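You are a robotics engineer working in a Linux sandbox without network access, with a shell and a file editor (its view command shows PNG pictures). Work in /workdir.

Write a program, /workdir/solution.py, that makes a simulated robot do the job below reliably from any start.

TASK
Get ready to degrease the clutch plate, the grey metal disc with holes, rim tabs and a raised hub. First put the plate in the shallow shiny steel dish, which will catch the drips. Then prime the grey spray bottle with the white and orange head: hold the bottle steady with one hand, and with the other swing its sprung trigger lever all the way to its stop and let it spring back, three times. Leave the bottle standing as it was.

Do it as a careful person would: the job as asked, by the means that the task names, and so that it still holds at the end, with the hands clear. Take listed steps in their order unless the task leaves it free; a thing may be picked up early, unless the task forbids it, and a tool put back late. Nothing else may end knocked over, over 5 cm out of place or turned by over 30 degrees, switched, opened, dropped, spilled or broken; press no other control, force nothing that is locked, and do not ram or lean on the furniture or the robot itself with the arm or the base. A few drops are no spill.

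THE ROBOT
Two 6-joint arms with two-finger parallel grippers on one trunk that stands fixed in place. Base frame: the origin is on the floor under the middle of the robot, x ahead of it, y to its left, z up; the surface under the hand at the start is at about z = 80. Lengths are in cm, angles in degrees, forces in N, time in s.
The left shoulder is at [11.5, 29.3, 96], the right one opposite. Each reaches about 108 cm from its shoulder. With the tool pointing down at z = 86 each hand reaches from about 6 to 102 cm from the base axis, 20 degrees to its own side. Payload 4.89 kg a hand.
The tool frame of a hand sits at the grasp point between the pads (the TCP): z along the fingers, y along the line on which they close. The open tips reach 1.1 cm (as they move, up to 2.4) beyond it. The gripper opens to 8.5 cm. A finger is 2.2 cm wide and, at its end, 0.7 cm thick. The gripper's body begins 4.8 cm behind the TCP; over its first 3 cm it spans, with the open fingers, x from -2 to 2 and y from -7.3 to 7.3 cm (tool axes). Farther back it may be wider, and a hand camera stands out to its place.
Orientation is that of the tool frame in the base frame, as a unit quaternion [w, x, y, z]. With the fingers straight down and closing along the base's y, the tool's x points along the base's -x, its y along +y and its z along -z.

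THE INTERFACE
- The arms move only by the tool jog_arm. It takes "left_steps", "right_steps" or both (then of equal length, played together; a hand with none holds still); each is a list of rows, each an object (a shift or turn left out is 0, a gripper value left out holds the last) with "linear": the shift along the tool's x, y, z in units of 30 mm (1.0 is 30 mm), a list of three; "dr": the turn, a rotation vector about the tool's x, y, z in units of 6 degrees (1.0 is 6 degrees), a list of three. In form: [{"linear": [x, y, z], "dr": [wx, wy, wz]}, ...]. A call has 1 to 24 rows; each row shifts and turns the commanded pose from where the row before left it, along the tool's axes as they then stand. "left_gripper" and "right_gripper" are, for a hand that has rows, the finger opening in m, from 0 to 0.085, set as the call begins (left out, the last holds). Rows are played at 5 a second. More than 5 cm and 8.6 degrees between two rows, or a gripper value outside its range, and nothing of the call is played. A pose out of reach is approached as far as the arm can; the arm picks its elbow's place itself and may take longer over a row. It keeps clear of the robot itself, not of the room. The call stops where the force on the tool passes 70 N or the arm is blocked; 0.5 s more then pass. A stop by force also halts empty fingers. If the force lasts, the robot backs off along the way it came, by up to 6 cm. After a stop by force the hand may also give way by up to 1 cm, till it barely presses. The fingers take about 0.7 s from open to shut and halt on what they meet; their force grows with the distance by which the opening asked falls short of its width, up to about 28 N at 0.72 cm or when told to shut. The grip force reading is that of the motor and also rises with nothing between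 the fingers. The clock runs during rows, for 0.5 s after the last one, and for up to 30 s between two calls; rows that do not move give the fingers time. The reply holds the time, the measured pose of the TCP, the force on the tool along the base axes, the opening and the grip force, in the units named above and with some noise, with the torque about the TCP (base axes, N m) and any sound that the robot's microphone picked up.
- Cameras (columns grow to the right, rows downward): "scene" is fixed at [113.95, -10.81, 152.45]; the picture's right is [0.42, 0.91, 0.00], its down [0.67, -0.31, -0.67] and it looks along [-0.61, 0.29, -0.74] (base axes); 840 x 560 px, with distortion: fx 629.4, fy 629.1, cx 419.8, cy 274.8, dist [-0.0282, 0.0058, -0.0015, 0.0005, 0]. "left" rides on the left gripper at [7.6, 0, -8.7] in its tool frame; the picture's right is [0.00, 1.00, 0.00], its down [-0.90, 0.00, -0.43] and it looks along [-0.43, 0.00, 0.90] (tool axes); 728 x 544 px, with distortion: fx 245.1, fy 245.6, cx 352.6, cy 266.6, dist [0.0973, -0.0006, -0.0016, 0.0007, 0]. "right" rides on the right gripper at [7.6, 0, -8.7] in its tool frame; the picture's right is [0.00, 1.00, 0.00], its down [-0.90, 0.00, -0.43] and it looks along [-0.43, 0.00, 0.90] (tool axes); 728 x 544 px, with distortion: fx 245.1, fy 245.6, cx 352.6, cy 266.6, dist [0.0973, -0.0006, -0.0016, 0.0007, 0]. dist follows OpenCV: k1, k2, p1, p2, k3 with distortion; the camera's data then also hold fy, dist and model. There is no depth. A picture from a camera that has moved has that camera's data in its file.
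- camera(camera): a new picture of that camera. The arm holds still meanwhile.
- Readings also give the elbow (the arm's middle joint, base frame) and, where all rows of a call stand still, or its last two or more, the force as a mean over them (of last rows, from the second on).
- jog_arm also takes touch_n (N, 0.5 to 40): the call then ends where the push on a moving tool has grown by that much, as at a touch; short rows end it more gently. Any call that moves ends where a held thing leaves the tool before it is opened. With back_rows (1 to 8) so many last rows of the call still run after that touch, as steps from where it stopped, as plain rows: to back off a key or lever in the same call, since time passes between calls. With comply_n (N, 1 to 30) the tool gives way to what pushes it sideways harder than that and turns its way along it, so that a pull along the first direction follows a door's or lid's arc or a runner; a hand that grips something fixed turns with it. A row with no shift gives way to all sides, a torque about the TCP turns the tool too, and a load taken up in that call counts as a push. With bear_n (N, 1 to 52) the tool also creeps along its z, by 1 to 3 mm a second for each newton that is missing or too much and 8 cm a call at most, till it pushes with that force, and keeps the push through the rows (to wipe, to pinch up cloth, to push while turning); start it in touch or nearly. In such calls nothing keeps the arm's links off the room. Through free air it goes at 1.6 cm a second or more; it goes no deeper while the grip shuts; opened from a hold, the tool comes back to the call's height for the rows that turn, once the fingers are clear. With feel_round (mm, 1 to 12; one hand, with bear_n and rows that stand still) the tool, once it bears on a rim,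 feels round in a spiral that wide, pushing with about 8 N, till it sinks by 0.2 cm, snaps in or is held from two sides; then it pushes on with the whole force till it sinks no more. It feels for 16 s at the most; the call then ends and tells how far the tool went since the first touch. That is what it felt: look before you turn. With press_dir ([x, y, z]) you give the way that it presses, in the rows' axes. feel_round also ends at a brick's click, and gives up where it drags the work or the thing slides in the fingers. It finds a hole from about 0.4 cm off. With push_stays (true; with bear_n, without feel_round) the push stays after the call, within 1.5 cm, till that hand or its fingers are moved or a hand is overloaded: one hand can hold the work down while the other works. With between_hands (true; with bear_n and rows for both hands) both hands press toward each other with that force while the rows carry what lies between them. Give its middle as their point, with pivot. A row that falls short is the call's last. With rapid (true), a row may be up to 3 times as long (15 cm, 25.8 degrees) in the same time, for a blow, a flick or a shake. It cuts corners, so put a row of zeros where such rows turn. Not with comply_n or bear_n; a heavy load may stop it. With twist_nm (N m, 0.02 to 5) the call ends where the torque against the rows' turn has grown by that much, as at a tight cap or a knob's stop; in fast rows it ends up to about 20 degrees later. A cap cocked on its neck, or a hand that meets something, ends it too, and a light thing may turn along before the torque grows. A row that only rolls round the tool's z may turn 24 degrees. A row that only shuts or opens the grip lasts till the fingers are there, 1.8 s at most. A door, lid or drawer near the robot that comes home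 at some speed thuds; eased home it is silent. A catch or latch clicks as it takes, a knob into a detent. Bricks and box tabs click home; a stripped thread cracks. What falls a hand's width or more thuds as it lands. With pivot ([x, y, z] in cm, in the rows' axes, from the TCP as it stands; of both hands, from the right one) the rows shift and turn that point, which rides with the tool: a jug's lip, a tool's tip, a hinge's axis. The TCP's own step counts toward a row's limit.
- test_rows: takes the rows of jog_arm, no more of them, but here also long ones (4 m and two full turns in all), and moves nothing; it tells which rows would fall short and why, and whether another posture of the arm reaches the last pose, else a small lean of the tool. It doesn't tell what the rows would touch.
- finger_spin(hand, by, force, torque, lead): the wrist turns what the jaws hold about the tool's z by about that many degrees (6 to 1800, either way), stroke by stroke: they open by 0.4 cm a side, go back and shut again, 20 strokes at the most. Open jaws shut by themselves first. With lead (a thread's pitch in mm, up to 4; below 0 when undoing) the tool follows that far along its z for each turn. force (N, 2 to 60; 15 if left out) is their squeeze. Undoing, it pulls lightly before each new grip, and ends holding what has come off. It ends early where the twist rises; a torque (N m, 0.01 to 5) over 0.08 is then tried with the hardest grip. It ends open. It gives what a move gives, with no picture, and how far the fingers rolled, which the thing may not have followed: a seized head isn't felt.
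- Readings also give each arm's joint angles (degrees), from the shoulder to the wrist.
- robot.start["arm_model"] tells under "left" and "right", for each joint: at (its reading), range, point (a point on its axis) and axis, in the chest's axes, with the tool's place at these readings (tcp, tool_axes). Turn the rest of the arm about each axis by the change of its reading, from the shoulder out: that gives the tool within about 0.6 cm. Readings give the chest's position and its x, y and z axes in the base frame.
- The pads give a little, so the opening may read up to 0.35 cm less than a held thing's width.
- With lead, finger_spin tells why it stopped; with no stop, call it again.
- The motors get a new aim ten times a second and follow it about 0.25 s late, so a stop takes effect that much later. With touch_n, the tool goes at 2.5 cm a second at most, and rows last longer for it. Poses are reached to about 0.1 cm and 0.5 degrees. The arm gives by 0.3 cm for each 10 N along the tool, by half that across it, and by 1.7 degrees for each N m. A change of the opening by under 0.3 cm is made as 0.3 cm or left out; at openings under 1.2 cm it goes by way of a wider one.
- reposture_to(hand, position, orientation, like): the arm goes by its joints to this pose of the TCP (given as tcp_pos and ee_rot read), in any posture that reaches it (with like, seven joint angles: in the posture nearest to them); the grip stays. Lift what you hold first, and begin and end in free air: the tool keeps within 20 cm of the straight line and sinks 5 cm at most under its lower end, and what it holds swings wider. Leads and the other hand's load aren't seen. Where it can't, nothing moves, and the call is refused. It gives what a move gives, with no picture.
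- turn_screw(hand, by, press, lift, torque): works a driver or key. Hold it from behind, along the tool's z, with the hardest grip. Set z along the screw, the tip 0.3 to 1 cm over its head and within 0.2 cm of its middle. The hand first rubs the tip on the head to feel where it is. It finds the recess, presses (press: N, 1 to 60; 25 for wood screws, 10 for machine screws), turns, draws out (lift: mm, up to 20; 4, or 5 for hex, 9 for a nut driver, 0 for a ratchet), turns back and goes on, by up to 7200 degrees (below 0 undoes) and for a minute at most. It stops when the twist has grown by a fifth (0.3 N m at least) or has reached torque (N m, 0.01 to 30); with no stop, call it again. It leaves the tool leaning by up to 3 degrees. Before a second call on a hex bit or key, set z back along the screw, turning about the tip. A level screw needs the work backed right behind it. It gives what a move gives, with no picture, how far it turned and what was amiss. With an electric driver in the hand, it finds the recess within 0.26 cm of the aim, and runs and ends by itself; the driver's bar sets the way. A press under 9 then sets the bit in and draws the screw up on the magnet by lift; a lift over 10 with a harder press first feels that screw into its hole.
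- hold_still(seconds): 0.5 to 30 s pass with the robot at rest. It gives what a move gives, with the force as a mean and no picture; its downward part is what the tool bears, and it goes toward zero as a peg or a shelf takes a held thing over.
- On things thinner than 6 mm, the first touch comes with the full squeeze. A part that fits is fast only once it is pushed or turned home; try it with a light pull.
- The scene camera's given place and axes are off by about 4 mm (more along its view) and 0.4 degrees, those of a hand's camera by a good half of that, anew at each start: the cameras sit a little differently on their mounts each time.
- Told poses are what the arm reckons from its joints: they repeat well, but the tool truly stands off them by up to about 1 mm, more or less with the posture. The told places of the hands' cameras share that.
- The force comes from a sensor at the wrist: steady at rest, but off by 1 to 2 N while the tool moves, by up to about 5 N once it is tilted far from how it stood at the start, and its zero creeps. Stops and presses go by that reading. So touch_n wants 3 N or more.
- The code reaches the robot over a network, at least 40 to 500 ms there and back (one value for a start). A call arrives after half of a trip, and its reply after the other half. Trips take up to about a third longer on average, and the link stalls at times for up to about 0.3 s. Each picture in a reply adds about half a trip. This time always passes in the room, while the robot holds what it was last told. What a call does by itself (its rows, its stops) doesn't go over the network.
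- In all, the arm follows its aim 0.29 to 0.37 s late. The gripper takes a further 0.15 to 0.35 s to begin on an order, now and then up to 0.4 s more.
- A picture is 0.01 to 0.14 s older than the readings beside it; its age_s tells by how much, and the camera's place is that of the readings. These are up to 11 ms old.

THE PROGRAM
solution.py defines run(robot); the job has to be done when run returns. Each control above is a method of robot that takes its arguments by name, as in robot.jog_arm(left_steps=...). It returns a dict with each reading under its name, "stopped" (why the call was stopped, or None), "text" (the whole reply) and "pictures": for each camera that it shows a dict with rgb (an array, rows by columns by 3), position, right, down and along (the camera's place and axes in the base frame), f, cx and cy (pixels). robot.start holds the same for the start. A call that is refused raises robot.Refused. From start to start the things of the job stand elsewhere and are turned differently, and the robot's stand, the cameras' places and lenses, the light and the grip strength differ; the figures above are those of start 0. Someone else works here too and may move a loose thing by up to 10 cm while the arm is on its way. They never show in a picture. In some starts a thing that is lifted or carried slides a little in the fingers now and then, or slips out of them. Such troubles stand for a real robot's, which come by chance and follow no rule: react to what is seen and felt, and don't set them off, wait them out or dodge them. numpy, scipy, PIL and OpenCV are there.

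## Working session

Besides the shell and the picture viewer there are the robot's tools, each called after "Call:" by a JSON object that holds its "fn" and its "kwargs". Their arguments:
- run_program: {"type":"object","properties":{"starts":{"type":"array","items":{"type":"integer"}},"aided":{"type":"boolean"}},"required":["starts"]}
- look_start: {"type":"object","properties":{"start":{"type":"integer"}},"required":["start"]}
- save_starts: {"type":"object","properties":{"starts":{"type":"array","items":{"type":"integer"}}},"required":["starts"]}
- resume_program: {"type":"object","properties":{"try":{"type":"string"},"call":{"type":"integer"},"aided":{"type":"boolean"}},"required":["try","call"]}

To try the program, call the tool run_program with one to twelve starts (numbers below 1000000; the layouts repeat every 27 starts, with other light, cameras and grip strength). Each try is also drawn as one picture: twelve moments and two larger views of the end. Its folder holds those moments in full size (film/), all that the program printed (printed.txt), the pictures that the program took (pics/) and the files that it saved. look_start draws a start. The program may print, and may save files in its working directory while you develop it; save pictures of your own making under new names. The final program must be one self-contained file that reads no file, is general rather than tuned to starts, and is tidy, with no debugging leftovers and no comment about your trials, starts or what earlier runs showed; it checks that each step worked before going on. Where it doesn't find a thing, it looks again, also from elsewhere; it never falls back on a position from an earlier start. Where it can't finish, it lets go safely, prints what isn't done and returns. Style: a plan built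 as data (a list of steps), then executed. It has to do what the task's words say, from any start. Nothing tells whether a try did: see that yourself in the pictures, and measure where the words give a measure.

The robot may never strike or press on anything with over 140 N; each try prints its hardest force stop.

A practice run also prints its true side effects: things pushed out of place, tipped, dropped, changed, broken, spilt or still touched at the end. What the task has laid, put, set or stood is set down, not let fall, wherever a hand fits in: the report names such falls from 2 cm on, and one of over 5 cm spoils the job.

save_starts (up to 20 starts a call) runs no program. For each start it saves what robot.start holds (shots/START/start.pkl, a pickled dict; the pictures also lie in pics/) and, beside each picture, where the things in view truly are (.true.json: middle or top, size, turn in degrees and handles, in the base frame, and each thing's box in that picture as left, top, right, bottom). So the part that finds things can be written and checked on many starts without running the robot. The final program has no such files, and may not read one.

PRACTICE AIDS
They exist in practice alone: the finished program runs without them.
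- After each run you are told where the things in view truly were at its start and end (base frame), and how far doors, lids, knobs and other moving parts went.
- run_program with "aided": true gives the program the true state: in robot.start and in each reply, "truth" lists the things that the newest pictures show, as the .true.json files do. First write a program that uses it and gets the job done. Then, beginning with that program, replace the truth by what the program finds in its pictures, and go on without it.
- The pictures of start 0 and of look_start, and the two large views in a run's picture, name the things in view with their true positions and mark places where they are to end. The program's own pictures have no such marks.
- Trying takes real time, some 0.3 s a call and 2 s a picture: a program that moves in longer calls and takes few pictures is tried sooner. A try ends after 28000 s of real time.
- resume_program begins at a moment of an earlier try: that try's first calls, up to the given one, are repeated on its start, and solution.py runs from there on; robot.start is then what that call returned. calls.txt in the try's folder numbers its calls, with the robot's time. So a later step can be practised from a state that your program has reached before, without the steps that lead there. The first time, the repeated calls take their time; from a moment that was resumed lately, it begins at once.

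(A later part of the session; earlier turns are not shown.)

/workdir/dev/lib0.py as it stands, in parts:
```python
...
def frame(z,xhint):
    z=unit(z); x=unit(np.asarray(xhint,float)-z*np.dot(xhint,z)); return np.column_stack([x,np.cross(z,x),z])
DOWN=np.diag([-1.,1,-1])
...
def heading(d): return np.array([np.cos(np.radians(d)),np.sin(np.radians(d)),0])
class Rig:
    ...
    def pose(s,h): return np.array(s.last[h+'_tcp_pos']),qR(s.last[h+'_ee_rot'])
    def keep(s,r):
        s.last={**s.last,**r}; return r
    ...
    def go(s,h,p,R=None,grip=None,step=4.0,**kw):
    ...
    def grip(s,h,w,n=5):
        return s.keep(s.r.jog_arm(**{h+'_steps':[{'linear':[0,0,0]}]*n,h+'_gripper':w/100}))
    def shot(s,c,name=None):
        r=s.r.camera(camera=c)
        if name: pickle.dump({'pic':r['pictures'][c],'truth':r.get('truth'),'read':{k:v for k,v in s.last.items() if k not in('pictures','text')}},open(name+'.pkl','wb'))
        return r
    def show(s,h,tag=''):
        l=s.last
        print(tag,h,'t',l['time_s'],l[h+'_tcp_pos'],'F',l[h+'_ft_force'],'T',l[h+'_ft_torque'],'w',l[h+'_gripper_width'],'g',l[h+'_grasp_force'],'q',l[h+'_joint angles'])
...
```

View /workdir/pics/a.png

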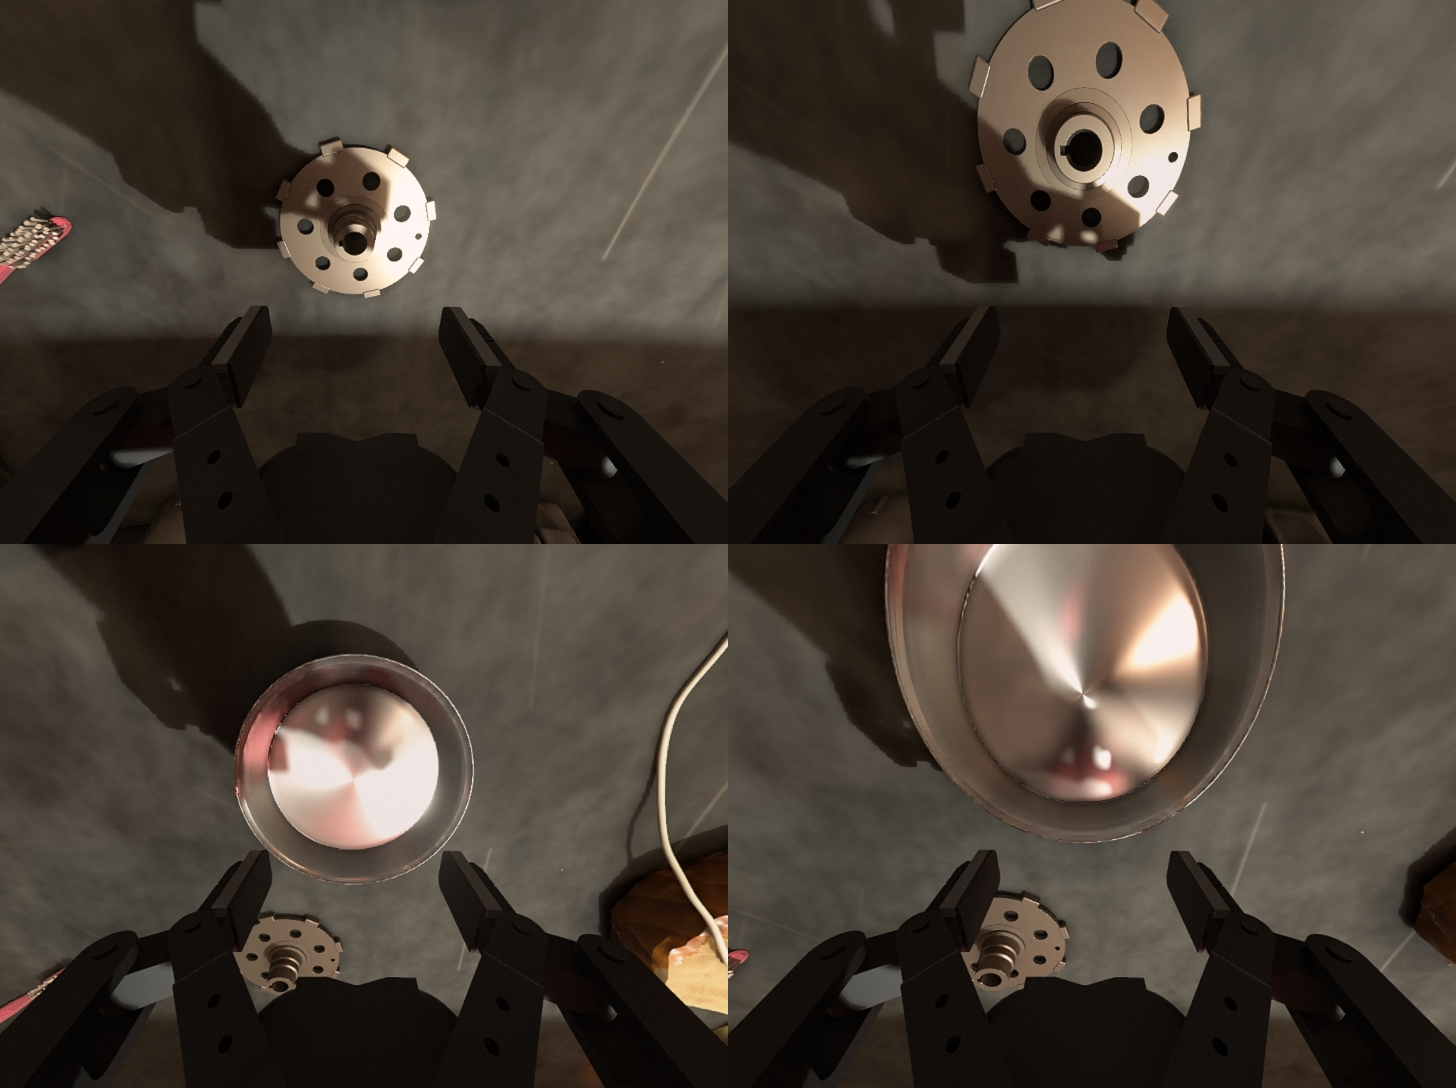

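View /workdir/pics/b.png

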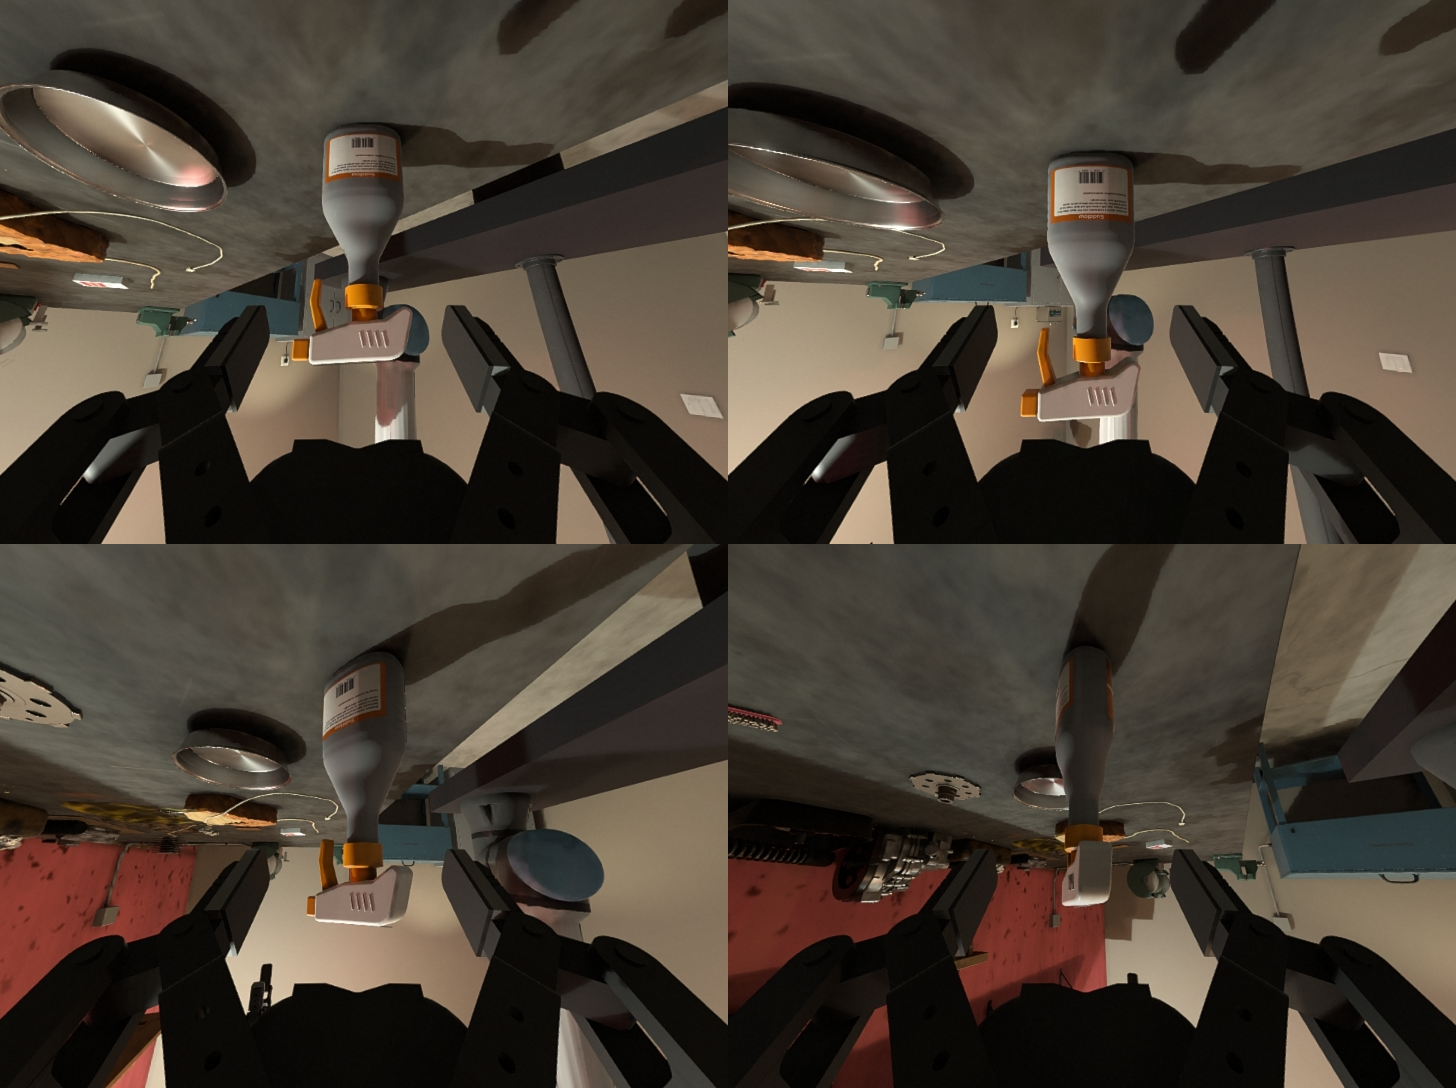

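```bash
cd /workdir/dev; cat > viz.py <<'E'
import pickle, numpy as np, cv2, json
from PIL import Image
def project(pic,P):
    d=np.asarray(P,float)-pic['position']
    z=d@pic['along']; x=d@pic['right']/z; y=d@pic['down']/z
    k1,k2,p1,p2,k3=pic['dist']; r2=x*x+y*y; s=1+r2*(k1+r2*(k2+r2*k3))
    return np.stack([pic['f']*(x*s+2*p1*x*y+p2*(r2+2*x*x))+pic['cx'],pic['fy']*(y*s+p1*(r2+2*y*y)+2*p2*x*y)+pic['cy']],-1)
def rect(pic,o,u,v,ur,vr,res,grid=True):
    a=np.arange(ur[0],ur[1],res); b=np.arange(vr[1],vr[0],-res)
    P=np.asarray(o,float)+a[None,:,None]*np.asarray(u,float)+b[:,None,None]*np.asarray(v,float)
    uv=project(pic,P).astype(np.float32)
    im=cv2.remap(pic['rgb'],uv[...,0],uv[...,1],cv2.INTER_CUBIC)
    if grid:
        for k in range(int(np.ceil(ur[0])),int(ur[1])+1):
            for l in range(int(np.ceil(vr[0])),int(vr[1])+1):
                c=(int((k-ur[0])/res),int((vr[1]-l)/res))
                cv2.circle(im,c,2 if (k%5==0 and l%5==0) else 1,(0,255,0) if (k%5 and l%5) else (0,255,255),-1)
    return im
def L(p): return pickle.load(open(p,'rb'))
E
python3 - <<'E'
from viz import *
d='../runs/004_start0/'
u=[np.cos(np.radians(47)),np.sin(np.radians(47)),0]
A=[rect(L(d+n+'.pkl')['pic'],[48.4,7.1,80],u,[0,0,1],(-6,6),(-1,24),0.025) for n in('bot0','bot1')]
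P=L(d+'plate2.pkl')['pic'];D=L(d+'dish1.pkl')['pic']
B=np.vstack([rect(L(d+'plate1.pkl')['pic'],[83.9,15.3,80.3],[1,0,0],[0,1,0],(-8,8),(-8,8),0.032),rect(D,[63.1,22.5,84.2],[1,0,0],[0,1,0],(-8,8),(-8,8),0.032)])
Image.fromarray(np.hstack(A+[B])).save('../pics/a.png')
E
```

```text
(no output)
```

View /workdir/pics/a.png

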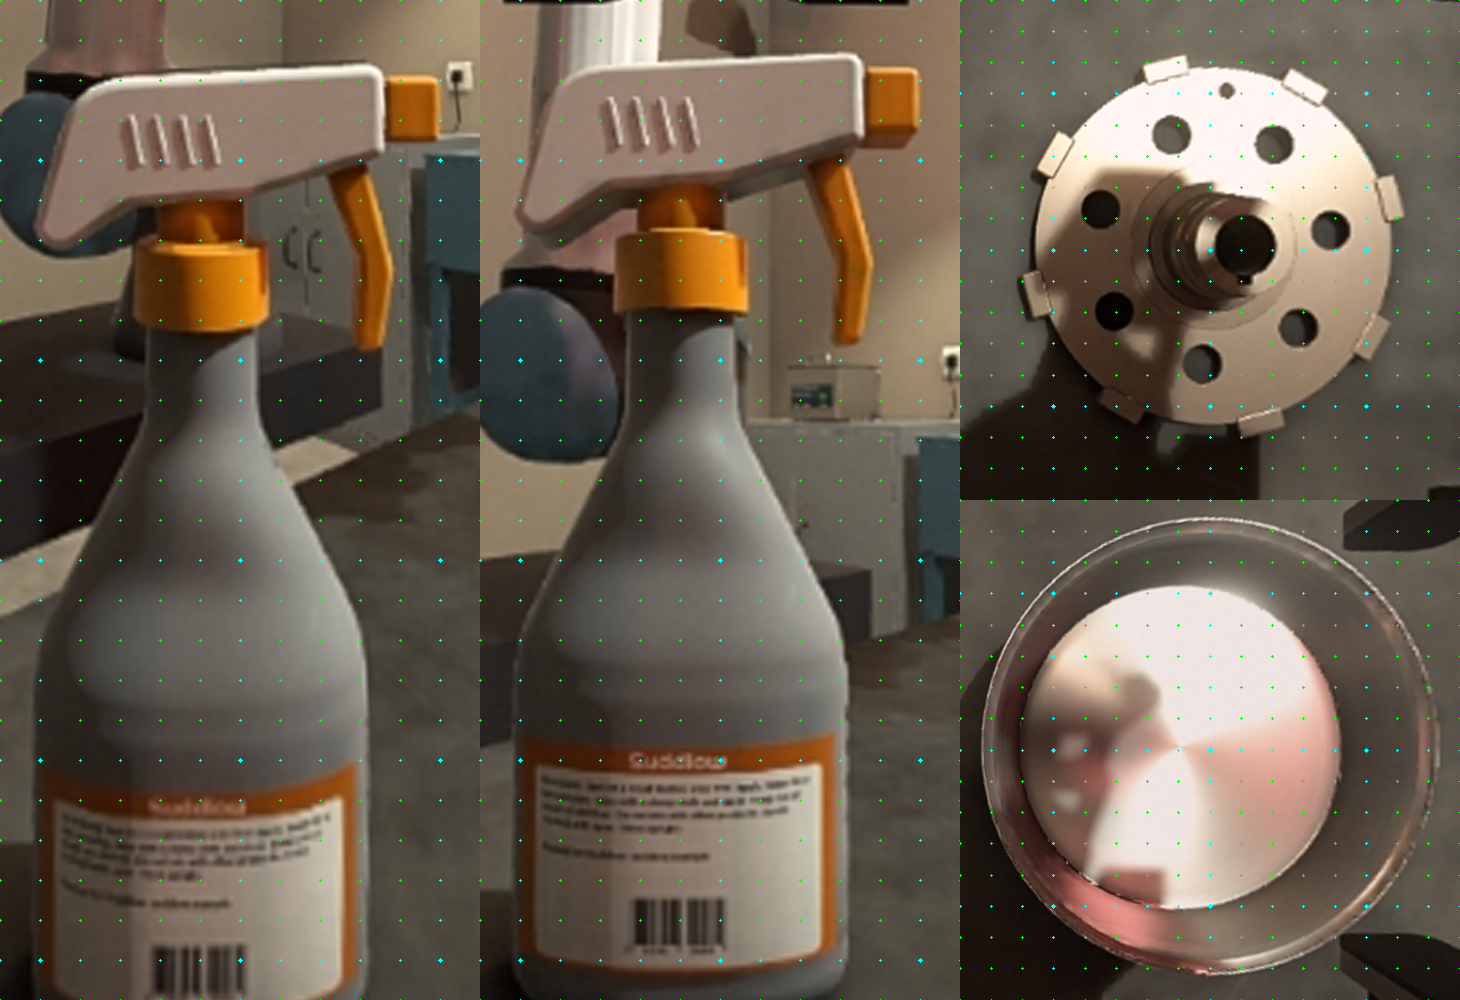

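```bash
cd /workdir/dev; cat > kin.py <<'E'
import numpy as np
from scipy.spatial.transform import Rotation
X, Y, Z = np.eye(3)
MIRROR = np.diag([1.0, -1.0, 1.0])
ARM_FOOT = np.array([6.0, 42.0, 96.0])
UPPER_ARM, FOREARM, WRIST_LINK, TOOL_LENGTH = 42.5, 39.2, 10.0, 24.2
TOOL_AT_ZERO = np.array([[-1.0, 0, 0], [0, 0, -1], [0, -1, 0]])
JOINT_RANGE = np.array([[-170, 170], [-95, 112], [2, 164], [-66, 273], [-170, 170], [-175, 175]])
def turn(axis, degrees):
    return Rotation.from_rotvec(np.asarray(axis, float) * np.radians(degrees)).as_matrix()
def wrap(a): return (a + 180) % 360 - 180
def joints_for(hand, pos, rot):
    if hand == 'right':
        pos, rot = MIRROR @ pos, MIRROR @ rot @ MIRROR
    wx, wy, wz = pos - TOOL_LENGTH * rot[:, 2] - ARM_FOOT
    if np.hypot(wx, wy) < 15: return None
    out = np.sqrt(wx**2 + wy**2 - 13.4**2)
    swing = np.degrees(np.arctan2(wy, wx) + np.arctan2(13.4, out))
    local = turn(Z, -swing) @ rot
    ax, ay, az = local[:, 2]
    bend = np.degrees(np.arccos(np.clip(-ay, -1, 1)))
    pitch = np.degrees(np.arctan2(-ax, -az))
    out -= WRIST_LINK * np.cos(np.radians(pitch)); up = wz + WRIST_LINK * np.sin(np.radians(pitch))
    c = (out**2 + up**2 - UPPER_ARM**2 - FOREARM**2) / (2 * UPPER_ARM * FOREARM)
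    if abs(c) > 1: return None
    elbow = np.arccos(c)
    lift = np.degrees(np.arctan2(out, up) - np.arctan2(FOREARM * np.sin(elbow), UPPER_ARM + FOREARM * c))
    rest = (turn(Y, pitch) @ turn(X, bend)).T @ local @ TOOL_AT_ZERO.T
    roll = np.degrees(np.arctan2(rest[0, 2], rest[0, 0]))
    return np.array([-swing, lift, np.degrees(elbow), lift + np.degrees(elbow) - pitch, bend, roll])
def links(hand, q):
    base = turn(Z, -q[0]); upper = base @ turn(Y, q[1]); fore = upper @ turn(Y, q[2]); wrist = fore @ turn(Y, -q[3])
    rot = wrist @ turn(X, q[4]) @ turn(Y, q[5]) @ TOOL_AT_ZERO
    side = base[:, 1]
    elbow = ARM_FOOT + UPPER_ARM * upper[:, 2]; w1 = elbow + FOREARM * fore[:, 2]
    w2 = w1 - 13.4 * side; w3 = w2 + WRIST_LINK * wrist[:, 0]; tcp = w3 + TOOL_LENGTH * rot[:, 2]
    caps = [(ARM_FOOT - 14 * Z, ARM_FOOT + 2 * Z, 7.0), (ARM_FOOT, ARM_FOOT - 15 * side, 6.5),
            (ARM_FOOT - 13.8 * side, elbow - 13.8 * side, 5.5), (elbow - 15 * side, elbow, 6.2),
            (elbow - 0.7 * side, w1 - 0.7 * side, 4.5), (w1 + 2 * side, w2, 4.5),
            (w2 - 2 * wrist[:, 0], w3, 4.5), (w3 - 2 * rot[:, 2], tcp - 10.5 * rot[:, 2], 4.5)]
    if hand == 'right':
        caps = [(MIRROR @ a, MIRROR @ b, r) for a, b, r in caps]; tcp, rot = MIRROR @ tcp, MIRROR @ rot @ MIRROR
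    return caps, tcp, rot
E
python3 - <<'E'
from kin import *
from viz import *
import glob
np.set_printoptions(precision=2,suppress=True)
for n in ['bot0','bot1','bot3']:
    r=L(f'../runs/004_start0/{n}.pkl')['read']
    for h in('left','right'):
        q=r[h+'_ee_rot']; R=Rotation.from_quat(q[1:]+q[:1]).as_matrix(); p=np.array(r[h+'_tcp_pos'])
        j=joints_for(h,p,R); c,t,RR=links(h,j)
        print(j,r[h+'_joint angles'],np.abs(t-p).max().round(3),np.abs(RR-R).max().round(3))
ims=[]
for s in (9,13,8,11):
    d=L(f'../shots/{s}/start.pkl'); pic=d['pictures']['scene']; im=pic['rgb'].copy()
    im=(255*(im/255.)**0.6).astype(np.uint8)
    def sph(c,r,col=(0,255,0)):
        z=(c-pic['position'])@pic['along']; uv=project(pic,c)
        if z>5 and np.abs(uv).max()<3000: cv2.circle(im,tuple(int(v) for v in uv),int(pic['f']*r/z),col,1)
    for h in('left','right'):
        j=np.delete(d[h+'_joint angles'],2); caps,t,R=links(h,j)
        for a,b,r in caps:
            for k in np.linspace(0,1,int(np.linalg.norm(a-b)/8)+2): sph(a+(b-a)*k,r)
        sph(t+R@[8,0,-9.8],3.2,(255,0,0))
        for sy in(-1,1): sph(t+R@[0,sy*5.3,-6],2.3,(255,255,0)); sph(t+R@[0,sy*4.6,0],1.2,(255,255,0))
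    for z in range(82,150,8): sph(np.array([0,0,z]),2.5,(0,255,255))
    pts=project(pic,np.array([[18,55,80],[18,-55,80],[-6,-55,80],[-6,55,80]])).astype(np.int32); cv2.polylines(im,[pts],True,(255,0,255))
    ims.append(im[:400])
Image.fromarray(np.vstack([np.hstack(ims[:2]),np.hstack(ims[2:])])).save('../pics/a.png')
E
```

```text
[-17.37   4.63  79.79  84.56  90.08 -17.37] [-17.4, 4.6, 0.0, 79.8, 84.5, 90.0, -17.4] 0.0 0.0
[  15.01   29.98   74.96   77.03   52.91 -131.44] [15.0, 30.0, 0.0, 74.9, 76.9, 52.9, -131.5] 0.0 0.0
[-17.41   4.62  79.79  84.52  89.97 -17.41] [-17.4, 4.6, 0.0, 79.8, 84.5, 90.0, -17.4] 0.0 0.0
[  12.47   36.85   75.08   73.     48.03 -140.18] [12.5, 36.8, 0.0, 75.2, 73.1, 47.9, -140.2] 0.0 0.0
[-17.49   4.57  79.91  84.6   89.97 -17.49] [-17.5, 4.6, 0.0, 79.9, 84.6, 90.0, -17.5] 0.0 0.0
[ 20.92  -0.85 133.35 170.26  62.97 -29.87] [20.9, -0.9, 0.0, 133.4, 170.3, 63.0, -29.8] 0.0 0.0
```

View /workdir/pics/a.png

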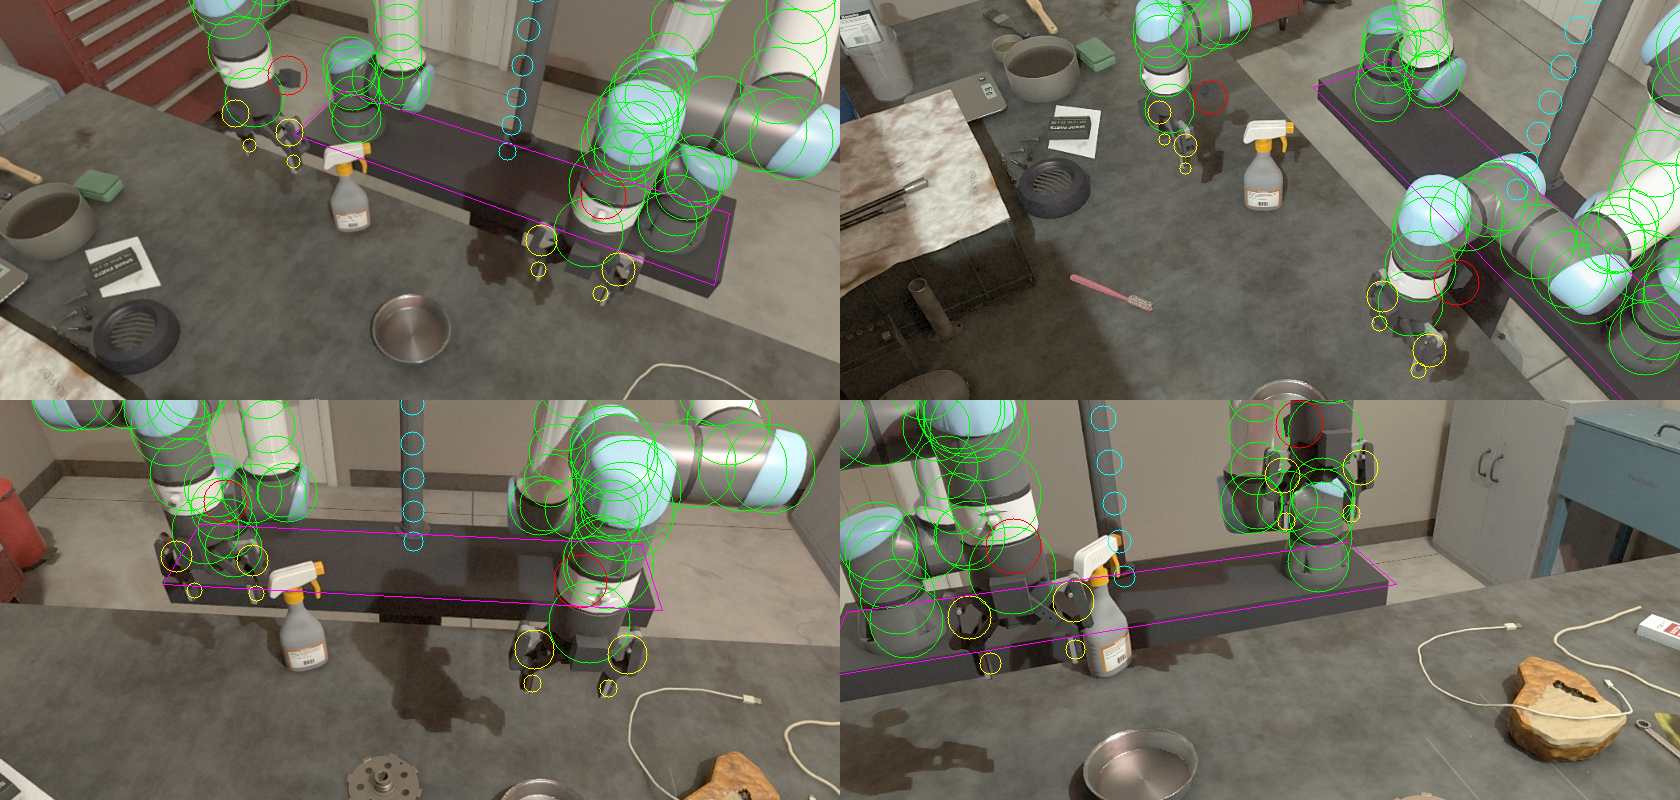

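```bash
cd /workdir/dev; cat > e2.py <<'E'
def aim(az,dip):
    z=heading(az)*np.cos(np.radians(dip))+[0,0,-np.sin(np.radians(dip))]
    return frame(z,[0,0,1])
def tr(r,n):
    for t in r.get('truth',[]):
        if t['name']==n: return t
    return {}
def run(robot):
    g=Rig(robot)
    P=np.array([83.9,15.3,80]); D=np.array([63.1,22.5,80]); f=heading(47); B=np.array([48.4,7.1,80])-0.95*f
    g.go('right',[47,-20,118]); g.go('left',[55,48,112])
    g.go('left',P+[0,0,12],DOWN,grip=6); g.go('left',P+[0,0,3.2],DOWN); g.show('left','open')
    g.grip('left',0); g.show('left','shut'); g.shot('left','held0')
    g.go('left',P+[0,0,9],DOWN); r=g.keep(robot.hold_still(seconds=0.5)); g.show('left','lifted'); r=g.shot('left','held1'); print(tr(r,'clutch plate'))
    g.go('left',D+[0,0,9],DOWN); r=g.shot('left','held2'); print(tr(r,'clutch plate'))
    r=g.go('left',D+[0,0,2.5],DOWN,touch_n=4); g.show('left','down'); print(r['text'][:200]); r=g.shot('left','held3'); print(tr(r,'clutch plate'))
    g.grip('left',6); g.go('left',D+[2,0,10],DOWN); r=g.shot('left','placed'); print(tr(r,'clutch plate'),tr(r,'bolt dish'))
    g.go('left',[65,35,115],DOWN)
    R=aim(47+40,15); N=B+[0,0,15.0]
    g.go('right',N-12*R[:,2]+[0,-5,12],frame([0,1,-1],[-1,0,0])); g.show('right')
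    g.go('right',N-12*R[:,2],R); g.show('right','standoff'); g.shot('right','hold0')
    g.go('right',N-0.5*R[:,2],R,grip=6); g.show('right','at')
    g.grip('right',0); g.show('right','shut'); r=g.shot('right','hold1'); print(tr(r,'degreaser spray'))
    Rp=aim(47+180+10,25); T=B+f*4.75+[0,0,17.0]
    g.go('left',T-14*Rp[:,2]+[0,0,12],frame([-0.5,-1,-1],[-1,0,0]),grip=0); g.show('left')
    g.go('left',T-14*Rp[:,2],Rp); g.show('left','standoff'); g.shot('left','press0')
    g.go('left',T-2.4*Rp[:,2]+f*1.0,Rp); g.shot('left','press1'); g.shot('scene','scene')
    r=g.keep(robot.hold_still(seconds=0.5)); F0=np.array(r['left_ft_force']); G0=np.array(r['right_ft_force'])
    for k in range(18):
        g.go('left',T-2.4*Rp[:,2]+f*(0.8-0.2*k),Rp)
        r=g.keep(robot.hold_still(seconds=0.5)); F=np.array(r['left_ft_force'])-F0
        print(round((g.pose('left')[0]+2.4*Rp[:,2]-B)@f,2),F.round(1),round(F@f,1),(np.array(r['right_ft_force'])-G0).round(1),tr(r,'degreaser spray trigger').get('now'),tr(r,'degreaser spray').get('centre'),tr(r,'degreaser spray').get('yaw'),tr(r,'degreaser spray').get('tilt'))
        if F@f>22: break
    g.shot('left','press2'); g.shot('scene','scene2')
    g.go('left',T-8*Rp[:,2],Rp)
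    g.grip('right',7); g.go('right',N-12*R[:,2],R)
E
cat lib0.py e2.py > ../solution.py
```

```text
(no output)
```

Call:
{"fn": "run_program", "kwargs": {"starts": [0], "aided": true}}

```text
start 0: the program ran to its end; ended at 88 s after 59 calls; force stops 0; side effects: none; picture: runs/005_start0/film.png
truly, at the start (base frame, cm): clutch plate middle [83.9, 15.3, 81.7], turned -91.0 degrees; bolt dish middle [63.1, 22.5, 82.1], turned 91.0 degrees; degreaser spray middle [48.4, 7.1, 91.2], turned -133.0 degrees; degreaser spray trigger middle [50.5, 9.4, 98.0], turned to -0.0 degrees (shut 0.0, open 20.0); charging cable middle [63.4, 53.8, 81.9]; taped parcel middle [72.4, 54.4, 82.5], turned -90.0 degrees; large USB plug middle [47.3, 67.6, 80.3], turned 79.0 degrees; small USB plug middle [68.1, 70.7, 80.3], turned 163.0 degrees
truly, at the end (base frame, cm): clutch plate middle [63.1, 22.5, 83.6], turned -91.0 degrees; bolt dish middle [63.1, 22.5, 82.1], turned 91.0 degrees; degreaser spray middle [48.4, 7.2, 91.2], turned -133.0 degrees; degreaser spray trigger middle [50.4, 9.5, 98.0], turned to -0.0 degrees (shut 0.0, open 20.0); charging cable middle [63.4, 53.8, 81.9]; toothbrush middle [89.1, -13.1, 80.7], turned 125.0 degrees
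truly, parts that move: degreaser spray trigger turns from 0 (shut) to 20 (open) degrees: -0 at the start, -0 to 17.6 on the way, -0 at the end
me_s: 22.1
left_tcp_pos: [63.12, 22.49, 85.12]
left_ee_rot: [0.0, 0.0, 1.0, 0.0]
left_ft_force: [-0.2, 0.1, -2.5]
left_ft_torque: [-0.02, -0.13, 0.0]
left_gripper_width: 3.09
left_grasp_force: 28.1

{'name': 'clutch plate', 'centre': [63.1, 22.5, 83.6], 'size': [12.3, 12.3, 3.4], 'yaw': -91.0, 'tilt': 0, 'foot_top_z': [81.9, 85.3]}
{'name': 'clutch plate', 'centre': [63.1, 22.5, 83.6], 'size': [12.3, 12.3, 3.4], 'yaw': -91.0, 'tilt': 0, 'foot_top_z': [81.9, 85.3]} {'name': 'bolt dish', 'centre': [63.1, 22.5, 82.1], 'size': [15.0, 14.6, 4.2], 'yaw': 91.0, 'tilt': 0, 'foot_top_z': [80.0, 84.2]}
 right t 31.8 [47.07, -10.11, 110.12] F [-0.4, -1.7, 1.1] T [0.03, -0.02, -0.11] w 8.53 g 0.0 q [1.9, -8.1, 0.0, 114.6, 108.2, 45.1, 2.4]
standoff right t 35.2 [47.21, -5.23, 98.1] F [-1.7, -2.8, 1.3] T [-0.11, -0.01, -0.32] w 8.53 g 0.2 q [0.1, 15.9, 0.0, 136.0, 164.1, 15.6, 102.9]
at right t 37.3 [47.67, 5.98, 95.16] F [-1.4, -2.5, 1.9] T [-0.22, -0.01, -0.29] w 5.98 g 0.1 q [14.8, 35.8, 0.0, 123.2, 207.9, 22.9, 141.0]
shut right t 39.9 [47.69, 5.97, 95.12] F [-0.8, -2.2, 1.3] T [-0.01, 0.0, -0.21] w 2.79 g 27.4 q [14.8, 36.1, 0.0, 123.1, 208.6, 22.8, 141.4]
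{'name': 'degreaser spray', 'centre': [48.3, 7.2, 91.3], 'size': [9.9, 5.2, 22.5], 'yaw': -133.0, 'tilt': 0, 'foot_top_z': [80.0, 102.5]}
 left t 42.8 [57.96, 20.55, 114.93] F [0.0, 1.2, -0.2] T [-0.15, 0.08, -0.01] w 0.0 g 20.4 q [-7.8, 15.0, 0.0, 76.0, 59.0, 52.0, -27.0]
standoff left t 45.6 [57.81, 20.5, 102.93] F [1.8, 1.4, -0.3] T [-0.1, 0.24, -0.14] w 0.0 g 20.5 q [-9.4, 27.6, 0.0, 80.9, 52.5, 47.9, 24.7]
5.56 [ 0.2 -0.2  0. ] -0.0 [ 0.2 -2.6  0.1] -0.0 [48.3, 7.2, 91.3] -133.0 1
5.34 [ 0.2 -0.5  0. ] -0.2 [ 0.5  1.1 -0.4] -0.0 [48.3, 7.2, 91.3] -133.0 1
5.18 [1.3 0.1 0.5] 1.0 [-0.9 -1.3  0.1] -0.0 [48.3, 7.2, 91.3] -133.0 0
5.06 [ 1.5  2.9 -0.3] 3.1 [-1.9 -2.8 -0.1] -0.0 [48.3, 7.1, 91.2] -133.0 0
4.88 [ 5.4  6.4 -0.3] 8.4 [-4.8 -7.  -0.1] -0.0 [48.2, 7.0, 91.3] -133.0 0
4.66 [ 7.2  7.8 -2.8] 10.6 [-7.1 -8.4  0.3] 3.3 [48.2, 7.0, 91.3] -133.0 1
4.41 [ 7.8  8.2 -3. ] 11.3 [-8.1 -9.4  0.2] 7.9 [48.2, 7.0, 91.3] -133.0 1
4.17 [ 8.3  9.3 -3.5] 12.5 [ -8.9 -10.3   0.2] 12.4 [48.1, 7.0, 91.3] -133.0 1
4.04 [ 9.  10.  -0.2] 13.5 [ -9.6 -11.5   0.2] 14.1 [48.1, 6.9, 91.4] -132.0 1
3.88 [12.2 13.4  0.5] 18.1 [-11.8 -13.3  -0.5] 15.0 [48.1, 6.9, 91.4] -132.0 2
3.7 [14.9 15.   0.6] 21.1 [-14.6 -15.6  -0.6] 16.6 [48.0, 6.8, 91.4] -132.0 2
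3.53 [18.5 17.2  0.3] 25.2 [-18.3 -17.3  -0.8] 17.5 [47.9, 6.8, 91.4] -133.0 2
```

```bash
cd /workdir/dev; head -c 1800 ../runs/005_start0/printed.txt | cut -c1-220 | head -8; python3 - <<'E'
from viz import *
d='../runs/005_start0/'
f=lambda n:L(d+n+'.pkl')['pic']['rgb']
g=lambda im:(255*(im/255.)**0.7).astype(np.uint8)
def fit(im): return cv2.resize(im,(546,408),interpolation=cv2.INTER_AREA)
s2=f('scene2')[110:314,200:473]
Image.fromarray(g(np.vstack([np.hstack([fit(f('held1')),fit(f('held2')),fit(f('placed'))]),np.hstack([fit(f('hold0')),fit(f('hold1')),fit(f('press0'))]),np.hstack([fit(f('press1')),fit(f('press2')),cv2.resize(s2,(546,408),interpolation=cv2.INTER_CUBIC)])]))).save('../pics/a.png')
E
```

```text
open left t 9.9 [83.95, 15.21, 83.2] F [0.3, -0.3, 0.0] T [0.03, 0.04, -0.01] w 6.05 g 0.1 q [9.6, 54.3, 0.0, 55.8, 110.0, 90.0, 9.6]
shut left t 12.5 [83.94, 15.21, 83.2] F [0.1, -0.1, 0.3] T [0.01, -0.04, -0.02] w 3.09 g 27.5 q [9.6, 54.3, 0.0, 55.8, 110.0, 90.0, 9.6]
lifted left t 15.8 [83.9, 15.33, 88.96] F [-0.6, 0.0, -3.1] T [-0.04, -0.09, -0.04] w 3.09 g 28.2 q [9.5, 51.3, 0.0, 52.5, 103.8, 90.0, 9.5]
{'name': 'clutch plate', 'centre': [83.9, 15.3, 87.5], 'size': [12.3, 12.3, 3.4], 'yaw': -91.0, 'tilt': 0, 'foot_top_z': [85.8, 89.2]}
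{'name': 'clutch plate', 'centre': [63.1, 22.5, 87.5], 'size': [12.3, 12.3, 3.4], 'yaw': -91.0, 'tilt': 0, 'foot_top_z': [85.8, 89.2]}
stopped stopped in row 2 (left hand): the force on the tool changed by as much as was asked; the commanded pose now lies on the row's line, as far along as the tool got
down left t 22.1 [63.12, 22.49, 85.12] F [-0.2, 0.1, -2.5] T [-0.02, -0.13, 0.0] w 3.09 g 28.1 q [6.0, 25.9, 0.0, 103.5, 129.5, 90.0, 6.1]
time_s: 22.1
```

View /workdir/pics/a.png

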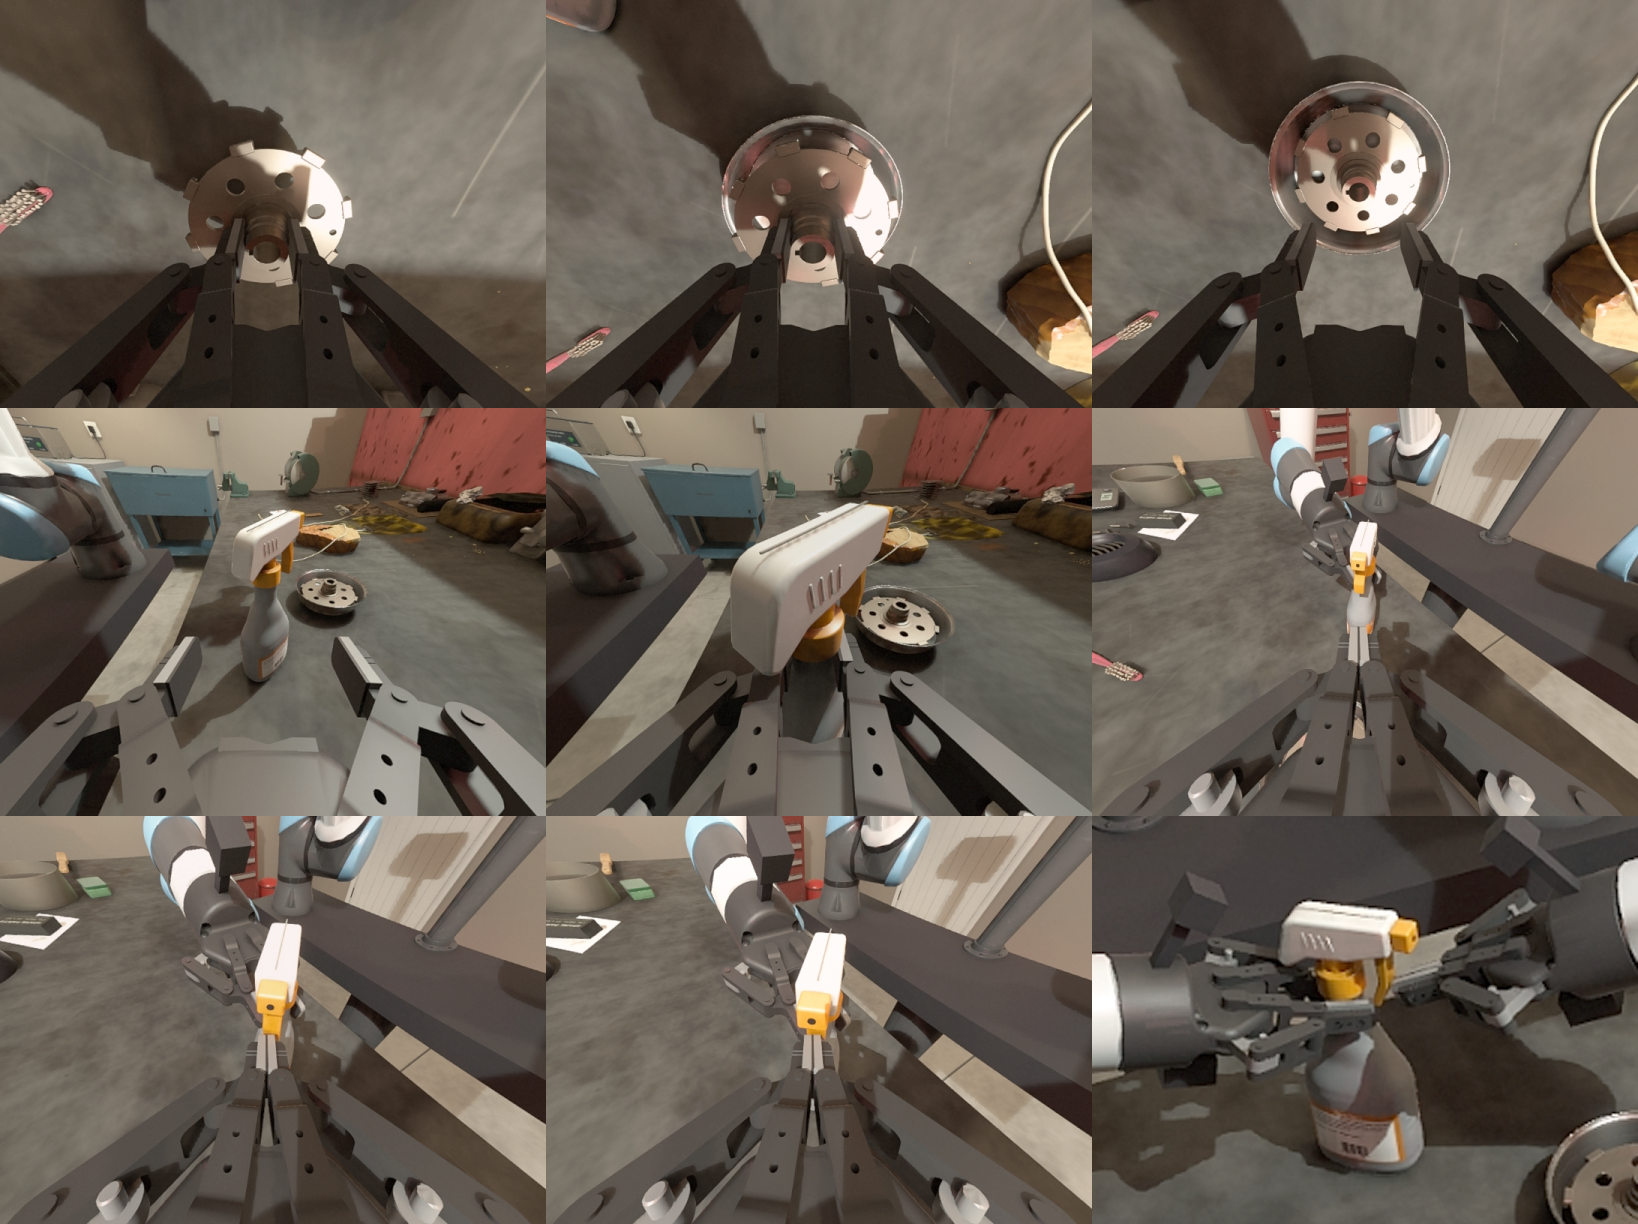

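```bash
cd /workdir/dev; cat > e3.py <<'E'
def aim(az,dip):
    z=heading(az)*np.cos(np.radians(dip))+[0,0,-np.sin(np.radians(dip))]
    return frame(z,[0,0,1])
def tr(r,n):
    for t in r.get('truth',[]):
        if t['name']==n: return t
    return {}
def run(robot):
    g=Rig(robot)
    P=np.array([83.9,15.3,80]); D=np.array([63.1,22.5,80]); f=heading(47); B=np.array([48.4,7.1,80])-0.95*f
    g.go('right',[47,-20,118]); g.go('left',[55,48,112])
    g.go('left',P+[0,0,12],DOWN,grip=6); g.go('left',P+[0,0,3.2],DOWN)
    g.grip('left',0); g.go('left',P+[0,0,9],DOWN); g.go('left',D+[0,0,9],DOWN); g.shot('left')
    for yaw,off in((0,0),(11,0),(22,0),(33,0),(0,0.3),(0,0.6),(0,1.0)):
        R=rot([0,0,1],yaw)@DOWN
        D[:2]=tr(g.last,'bolt dish')['centre'][:2]
        g.go('left',D+[off,0,8],R)
        r=g.go('left',D+[off,0,3.5],R,touch_n=12,step=0.2); r=g.keep(robot.hold_still(seconds=0.5))
        print(yaw,off,r['left_tcp_pos'],r['left_ft_force'],r['left_ft_torque'],tr(r,'clutch plate')['foot_top_z'],tr(r,'clutch plate')['tilt'],tr(r,'bolt dish')['centre'],tr(r,'bolt dish')['tilt'])
        g.go('left',D+[off,0,8],R)
    D[:2]=tr(g.last,'bolt dish')['centre'][:2]
    g.go('left',D+[0,0,8],DOWN); g.go('left',D+[0,0,3.5],DOWN,touch_n=5,step=0.2)
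    g.grip('left',6); g.go('left',D+[2,0,10],DOWN)
    g.go('left',[65,35,115],DOWN)
    R=aim(47+40,15); N=B+[0,0,14.7]
    g.go('right',N-12*R[:,2]+[0,-5,12],frame([0,1,-1],[-1,0,0]))
    g.go('right',N-12*R[:,2],R)
    g.go('right',N-1.5*R[:,2],R,grip=6); g.show('right','at')
    g.grip('right',0); g.show('right','shut'); r=g.shot('right','hold1'); print(tr(r,'degreaser spray'))
    Rp=aim(47+180+10,25); T=B+f*4.75+[0,0,16.3]
    g.go('left',T-14*Rp[:,2]+[0,0,12],frame([-0.5,-1,-1],[-1,0,0]),grip=0)
    g.go('left',T-14*Rp[:,2],Rp)
    g.go('left',T-2.4*Rp[:,2]+f*1.0,Rp); g.shot('left','press1')
    r=g.keep(robot.hold_still(seconds=0.5)); F0=np.array(r['left_ft_force']); G0=np.array(r['right_ft_force'])
    for k in range(18):
        g.go('left',T-2.4*Rp[:,2]+f*(0.6-0.2*k),Rp)
        r=g.keep(robot.hold_still(seconds=0.5)); F=np.array(r['left_ft_force'])-F0
        print(round((g.pose('left')[0]+2.4*Rp[:,2]-B)@f,2),round((g.pose('right')[0]-B)@f,2),F.round(1),round(F@f,1),tr(r,'degreaser spray trigger').get('now'),tr(r,'degreaser spray').get('centre'),tr(r,'degreaser spray').get('yaw'),tr(r,'degreaser spray').get('tilt'))
        if F@f>22: break
    g.shot('right','hold2'); g.shot('scene','scene2')
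    g.go('left',T-8*Rp[:,2],Rp)
    g.grip('right',7); g.go('right',N-12*R[:,2],R)
E
cat lib0.py e3.py > ../solution.py
```

```text
(no output)
```

Call:
{"fn": "run_program", "kwargs": {"starts": [0], "aided": true}}

```text
start 0: the program ran to its end; ended at 162 s after 84 calls; force stops 0; side effects: none; picture: runs/006_start0/film.png
truly, at the start (base frame, cm): clutch plate middle [83.9, 15.3, 81.7], turned -91.0 degrees; bolt dish middle [63.1, 22.5, 82.1], turned 91.0 degrees; degreaser spray middle [48.4, 7.1, 91.2], turned -133.0 degrees; degreaser spray trigger middle [50.5, 9.4, 98.0], turned to -0.0 degrees (shut 0.0, open 20.0); charging cable middle [63.4, 53.8, 81.9]; taped parcel middle [72.4, 54.4, 82.5], turned -90.0 degrees; large USB plug middle [47.3, 67.6, 80.3], turned 79.0 degrees; small USB plug middle [68.1, 70.7, 80.3], turned 163.0 degrees
truly, at the end (base frame, cm): clutch plate middle [86.2, 15.3, 81.7], turned -92.0 degrees; bolt dish middle [63.1, 22.5, 82.1], turned 91.0 degrees; degreaser spray middle [48.6, 8.0, 91.2], turned -132.0 degrees; degreaser spray trigger middle [50.7, 10.3, 98.0], turned to -0.0 degrees (shut 0.0, open 20.0); charging cable middle [63.4, 53.8, 81.9]; toothbrush middle [89.1, -13.1, 80.7], turned 125.0 degrees
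truly, parts that move: degreaser spray trigger turns from 0 (shut) to 20 (open) degrees: -0 at the start, -0 to 20 on the way, -0 at the end
stopped stopped in row 2 (left hand): the held thing left the tool; the commanded pose is now the measured one
0 0 [63.07, 22.52, 83.75] [-2.1, 0.3, 7.7] [0.01, 0.0, 0.0] [80.0, 83.4] 0 [63.1, 22.5, 82.1] 0
11 0 [63.04, 22.5, 83.74] [-1.5, 0.4, 3.7] [-0.01, -0.03, -0.03] [80.0, 83.4] 0 [63.1, 22.5, 82.1] 0
22 0 [63.14, 22.55, 83.77] [-2.7, 0.2, 9.7] [0.05, -0.04, -0.03] [80.0, 83.4] 0 [63.1, 22.5, 82.1] 0
33 0 [63.11, 22.47, 83.74] [-1.8, 0.3, 7.4] [0.02, 0.03, -0.05] [80.0, 83.4] 0 [63.1, 22.5, 82.1] 0
0 0.3 [63.5, 22.52, 83.75] [-2.7, 0.6, 9.6] [-0.01, 0.0, -0.05] [80.0, 83.4] 0 [63.1, 22.5, 82.1] 0
0 0.6 [63.77, 22.5, 83.76] [-2.0, -0.5, 6.5] [0.13, 0.07, 0.0] [80.0, 83.4] 0 [63.1, 22.5, 82.1] 0
0 1.0 [64.09, 22.5, 83.76] [-2.9, 0.4, 9.3] [0.03, 0.06, -0.02] [80.0, 83.4] 0 [63.1, 22.5, 82.1] 0
stopped stopped in row 23 (left hand): the force on the tool changed by as much as was asked; the commanded pose now lies on the row's line, as far along as the tool got
at right t 107.1 [47.66, 4.98, 95.13] F [-1.4, -2.9, 1.8] T [-0.18, -0.02, -0.28] w 5.98 g 0.1 q [13.7, 34.9, 0.0, 124.6, 206.6, 22.4, 139.2]
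shut right t 109.7 [47.67, 4.98, 95.14] F [-1.0, -2.1, 3.9] T [-0.08, 0.02, -0.37] w 2.86 g 28.1 q [13.7, 35.1, 0.0, 124.5, 207.1, 22.2, 139.7]
{'name': 'degreaser spray', 'centre': [48.3, 7.1, 91.3], 'size': [9.9, 5.2, 22.5], 'yaw': -133.0, 'tilt': 0, 'foot_top_z': [80.0, 102.5]}
5.29 -1.11 [-0.2  0.   0.7] -0.1 -0.0 [48.3, 7.1, 91.2] -133.0 0
5.23 -1.12 [ 0.1  0.1 -0.4] 0.1 -0.0 [48.3, 7.1, 91.2] -133.0 0
5.1 -1.16 [2.7 2.  0.9] 3.3 -0.0 [48.2, 7.1, 91.3] -132.0 0
4.85 -1.28 [ 4.1  4.4 -0.5] 6.0 2.1 [48.2, 7.0, 91.3] -132.0 1
4.59 -1.34 [ 5.4  5.8 -1.8] 7.9 5.2 [48.2, 7.0, 91.3] -132.0 1
4.38 -1.37 [ 6.6  6.4 -3.9] 9.2 7.7 [48.1, 7.0, 91.3] -132.0 2
4.14 -1.4 [ 7.3  6.5 -3.7] 9.7 10.4 [48.1, 7.0, 91.4] -132.0 2
3.97 -1.41 [ 7.8  6.3 -4.6] 9.9 12.7 [48.1, 7.0, 91.4] -132.0 2
3.82 -1.42 [8.5 6.5 0.5] 10.6 15.0 [48.1, 7.0, 91.4] -132.0 3
3.53 -1.44 [8.9 8.2 0.3] 12.1 20.0 [48.1, 7.0, 91.4] -132.0 3
3.49 -1.47 [10.2  9.3  1.1] 13.8 20.0 [48.1, 7.0, 91.4] -132.0 3
3.31 -1.57 [12.6 11.9  1.1] 17.3 20.0 [48.0, 6.9, 91.4] -132.0 3
3.1 -1.69 [15.  15.8  1.6] 21.8 20.0 [48.0, 6.8, 91.5] -132.0 4
2.91 -1.81 [18.3 18.8  2.9] 26.2 20.0 [47.9, 6.8, 91.5] -132.0 5
```

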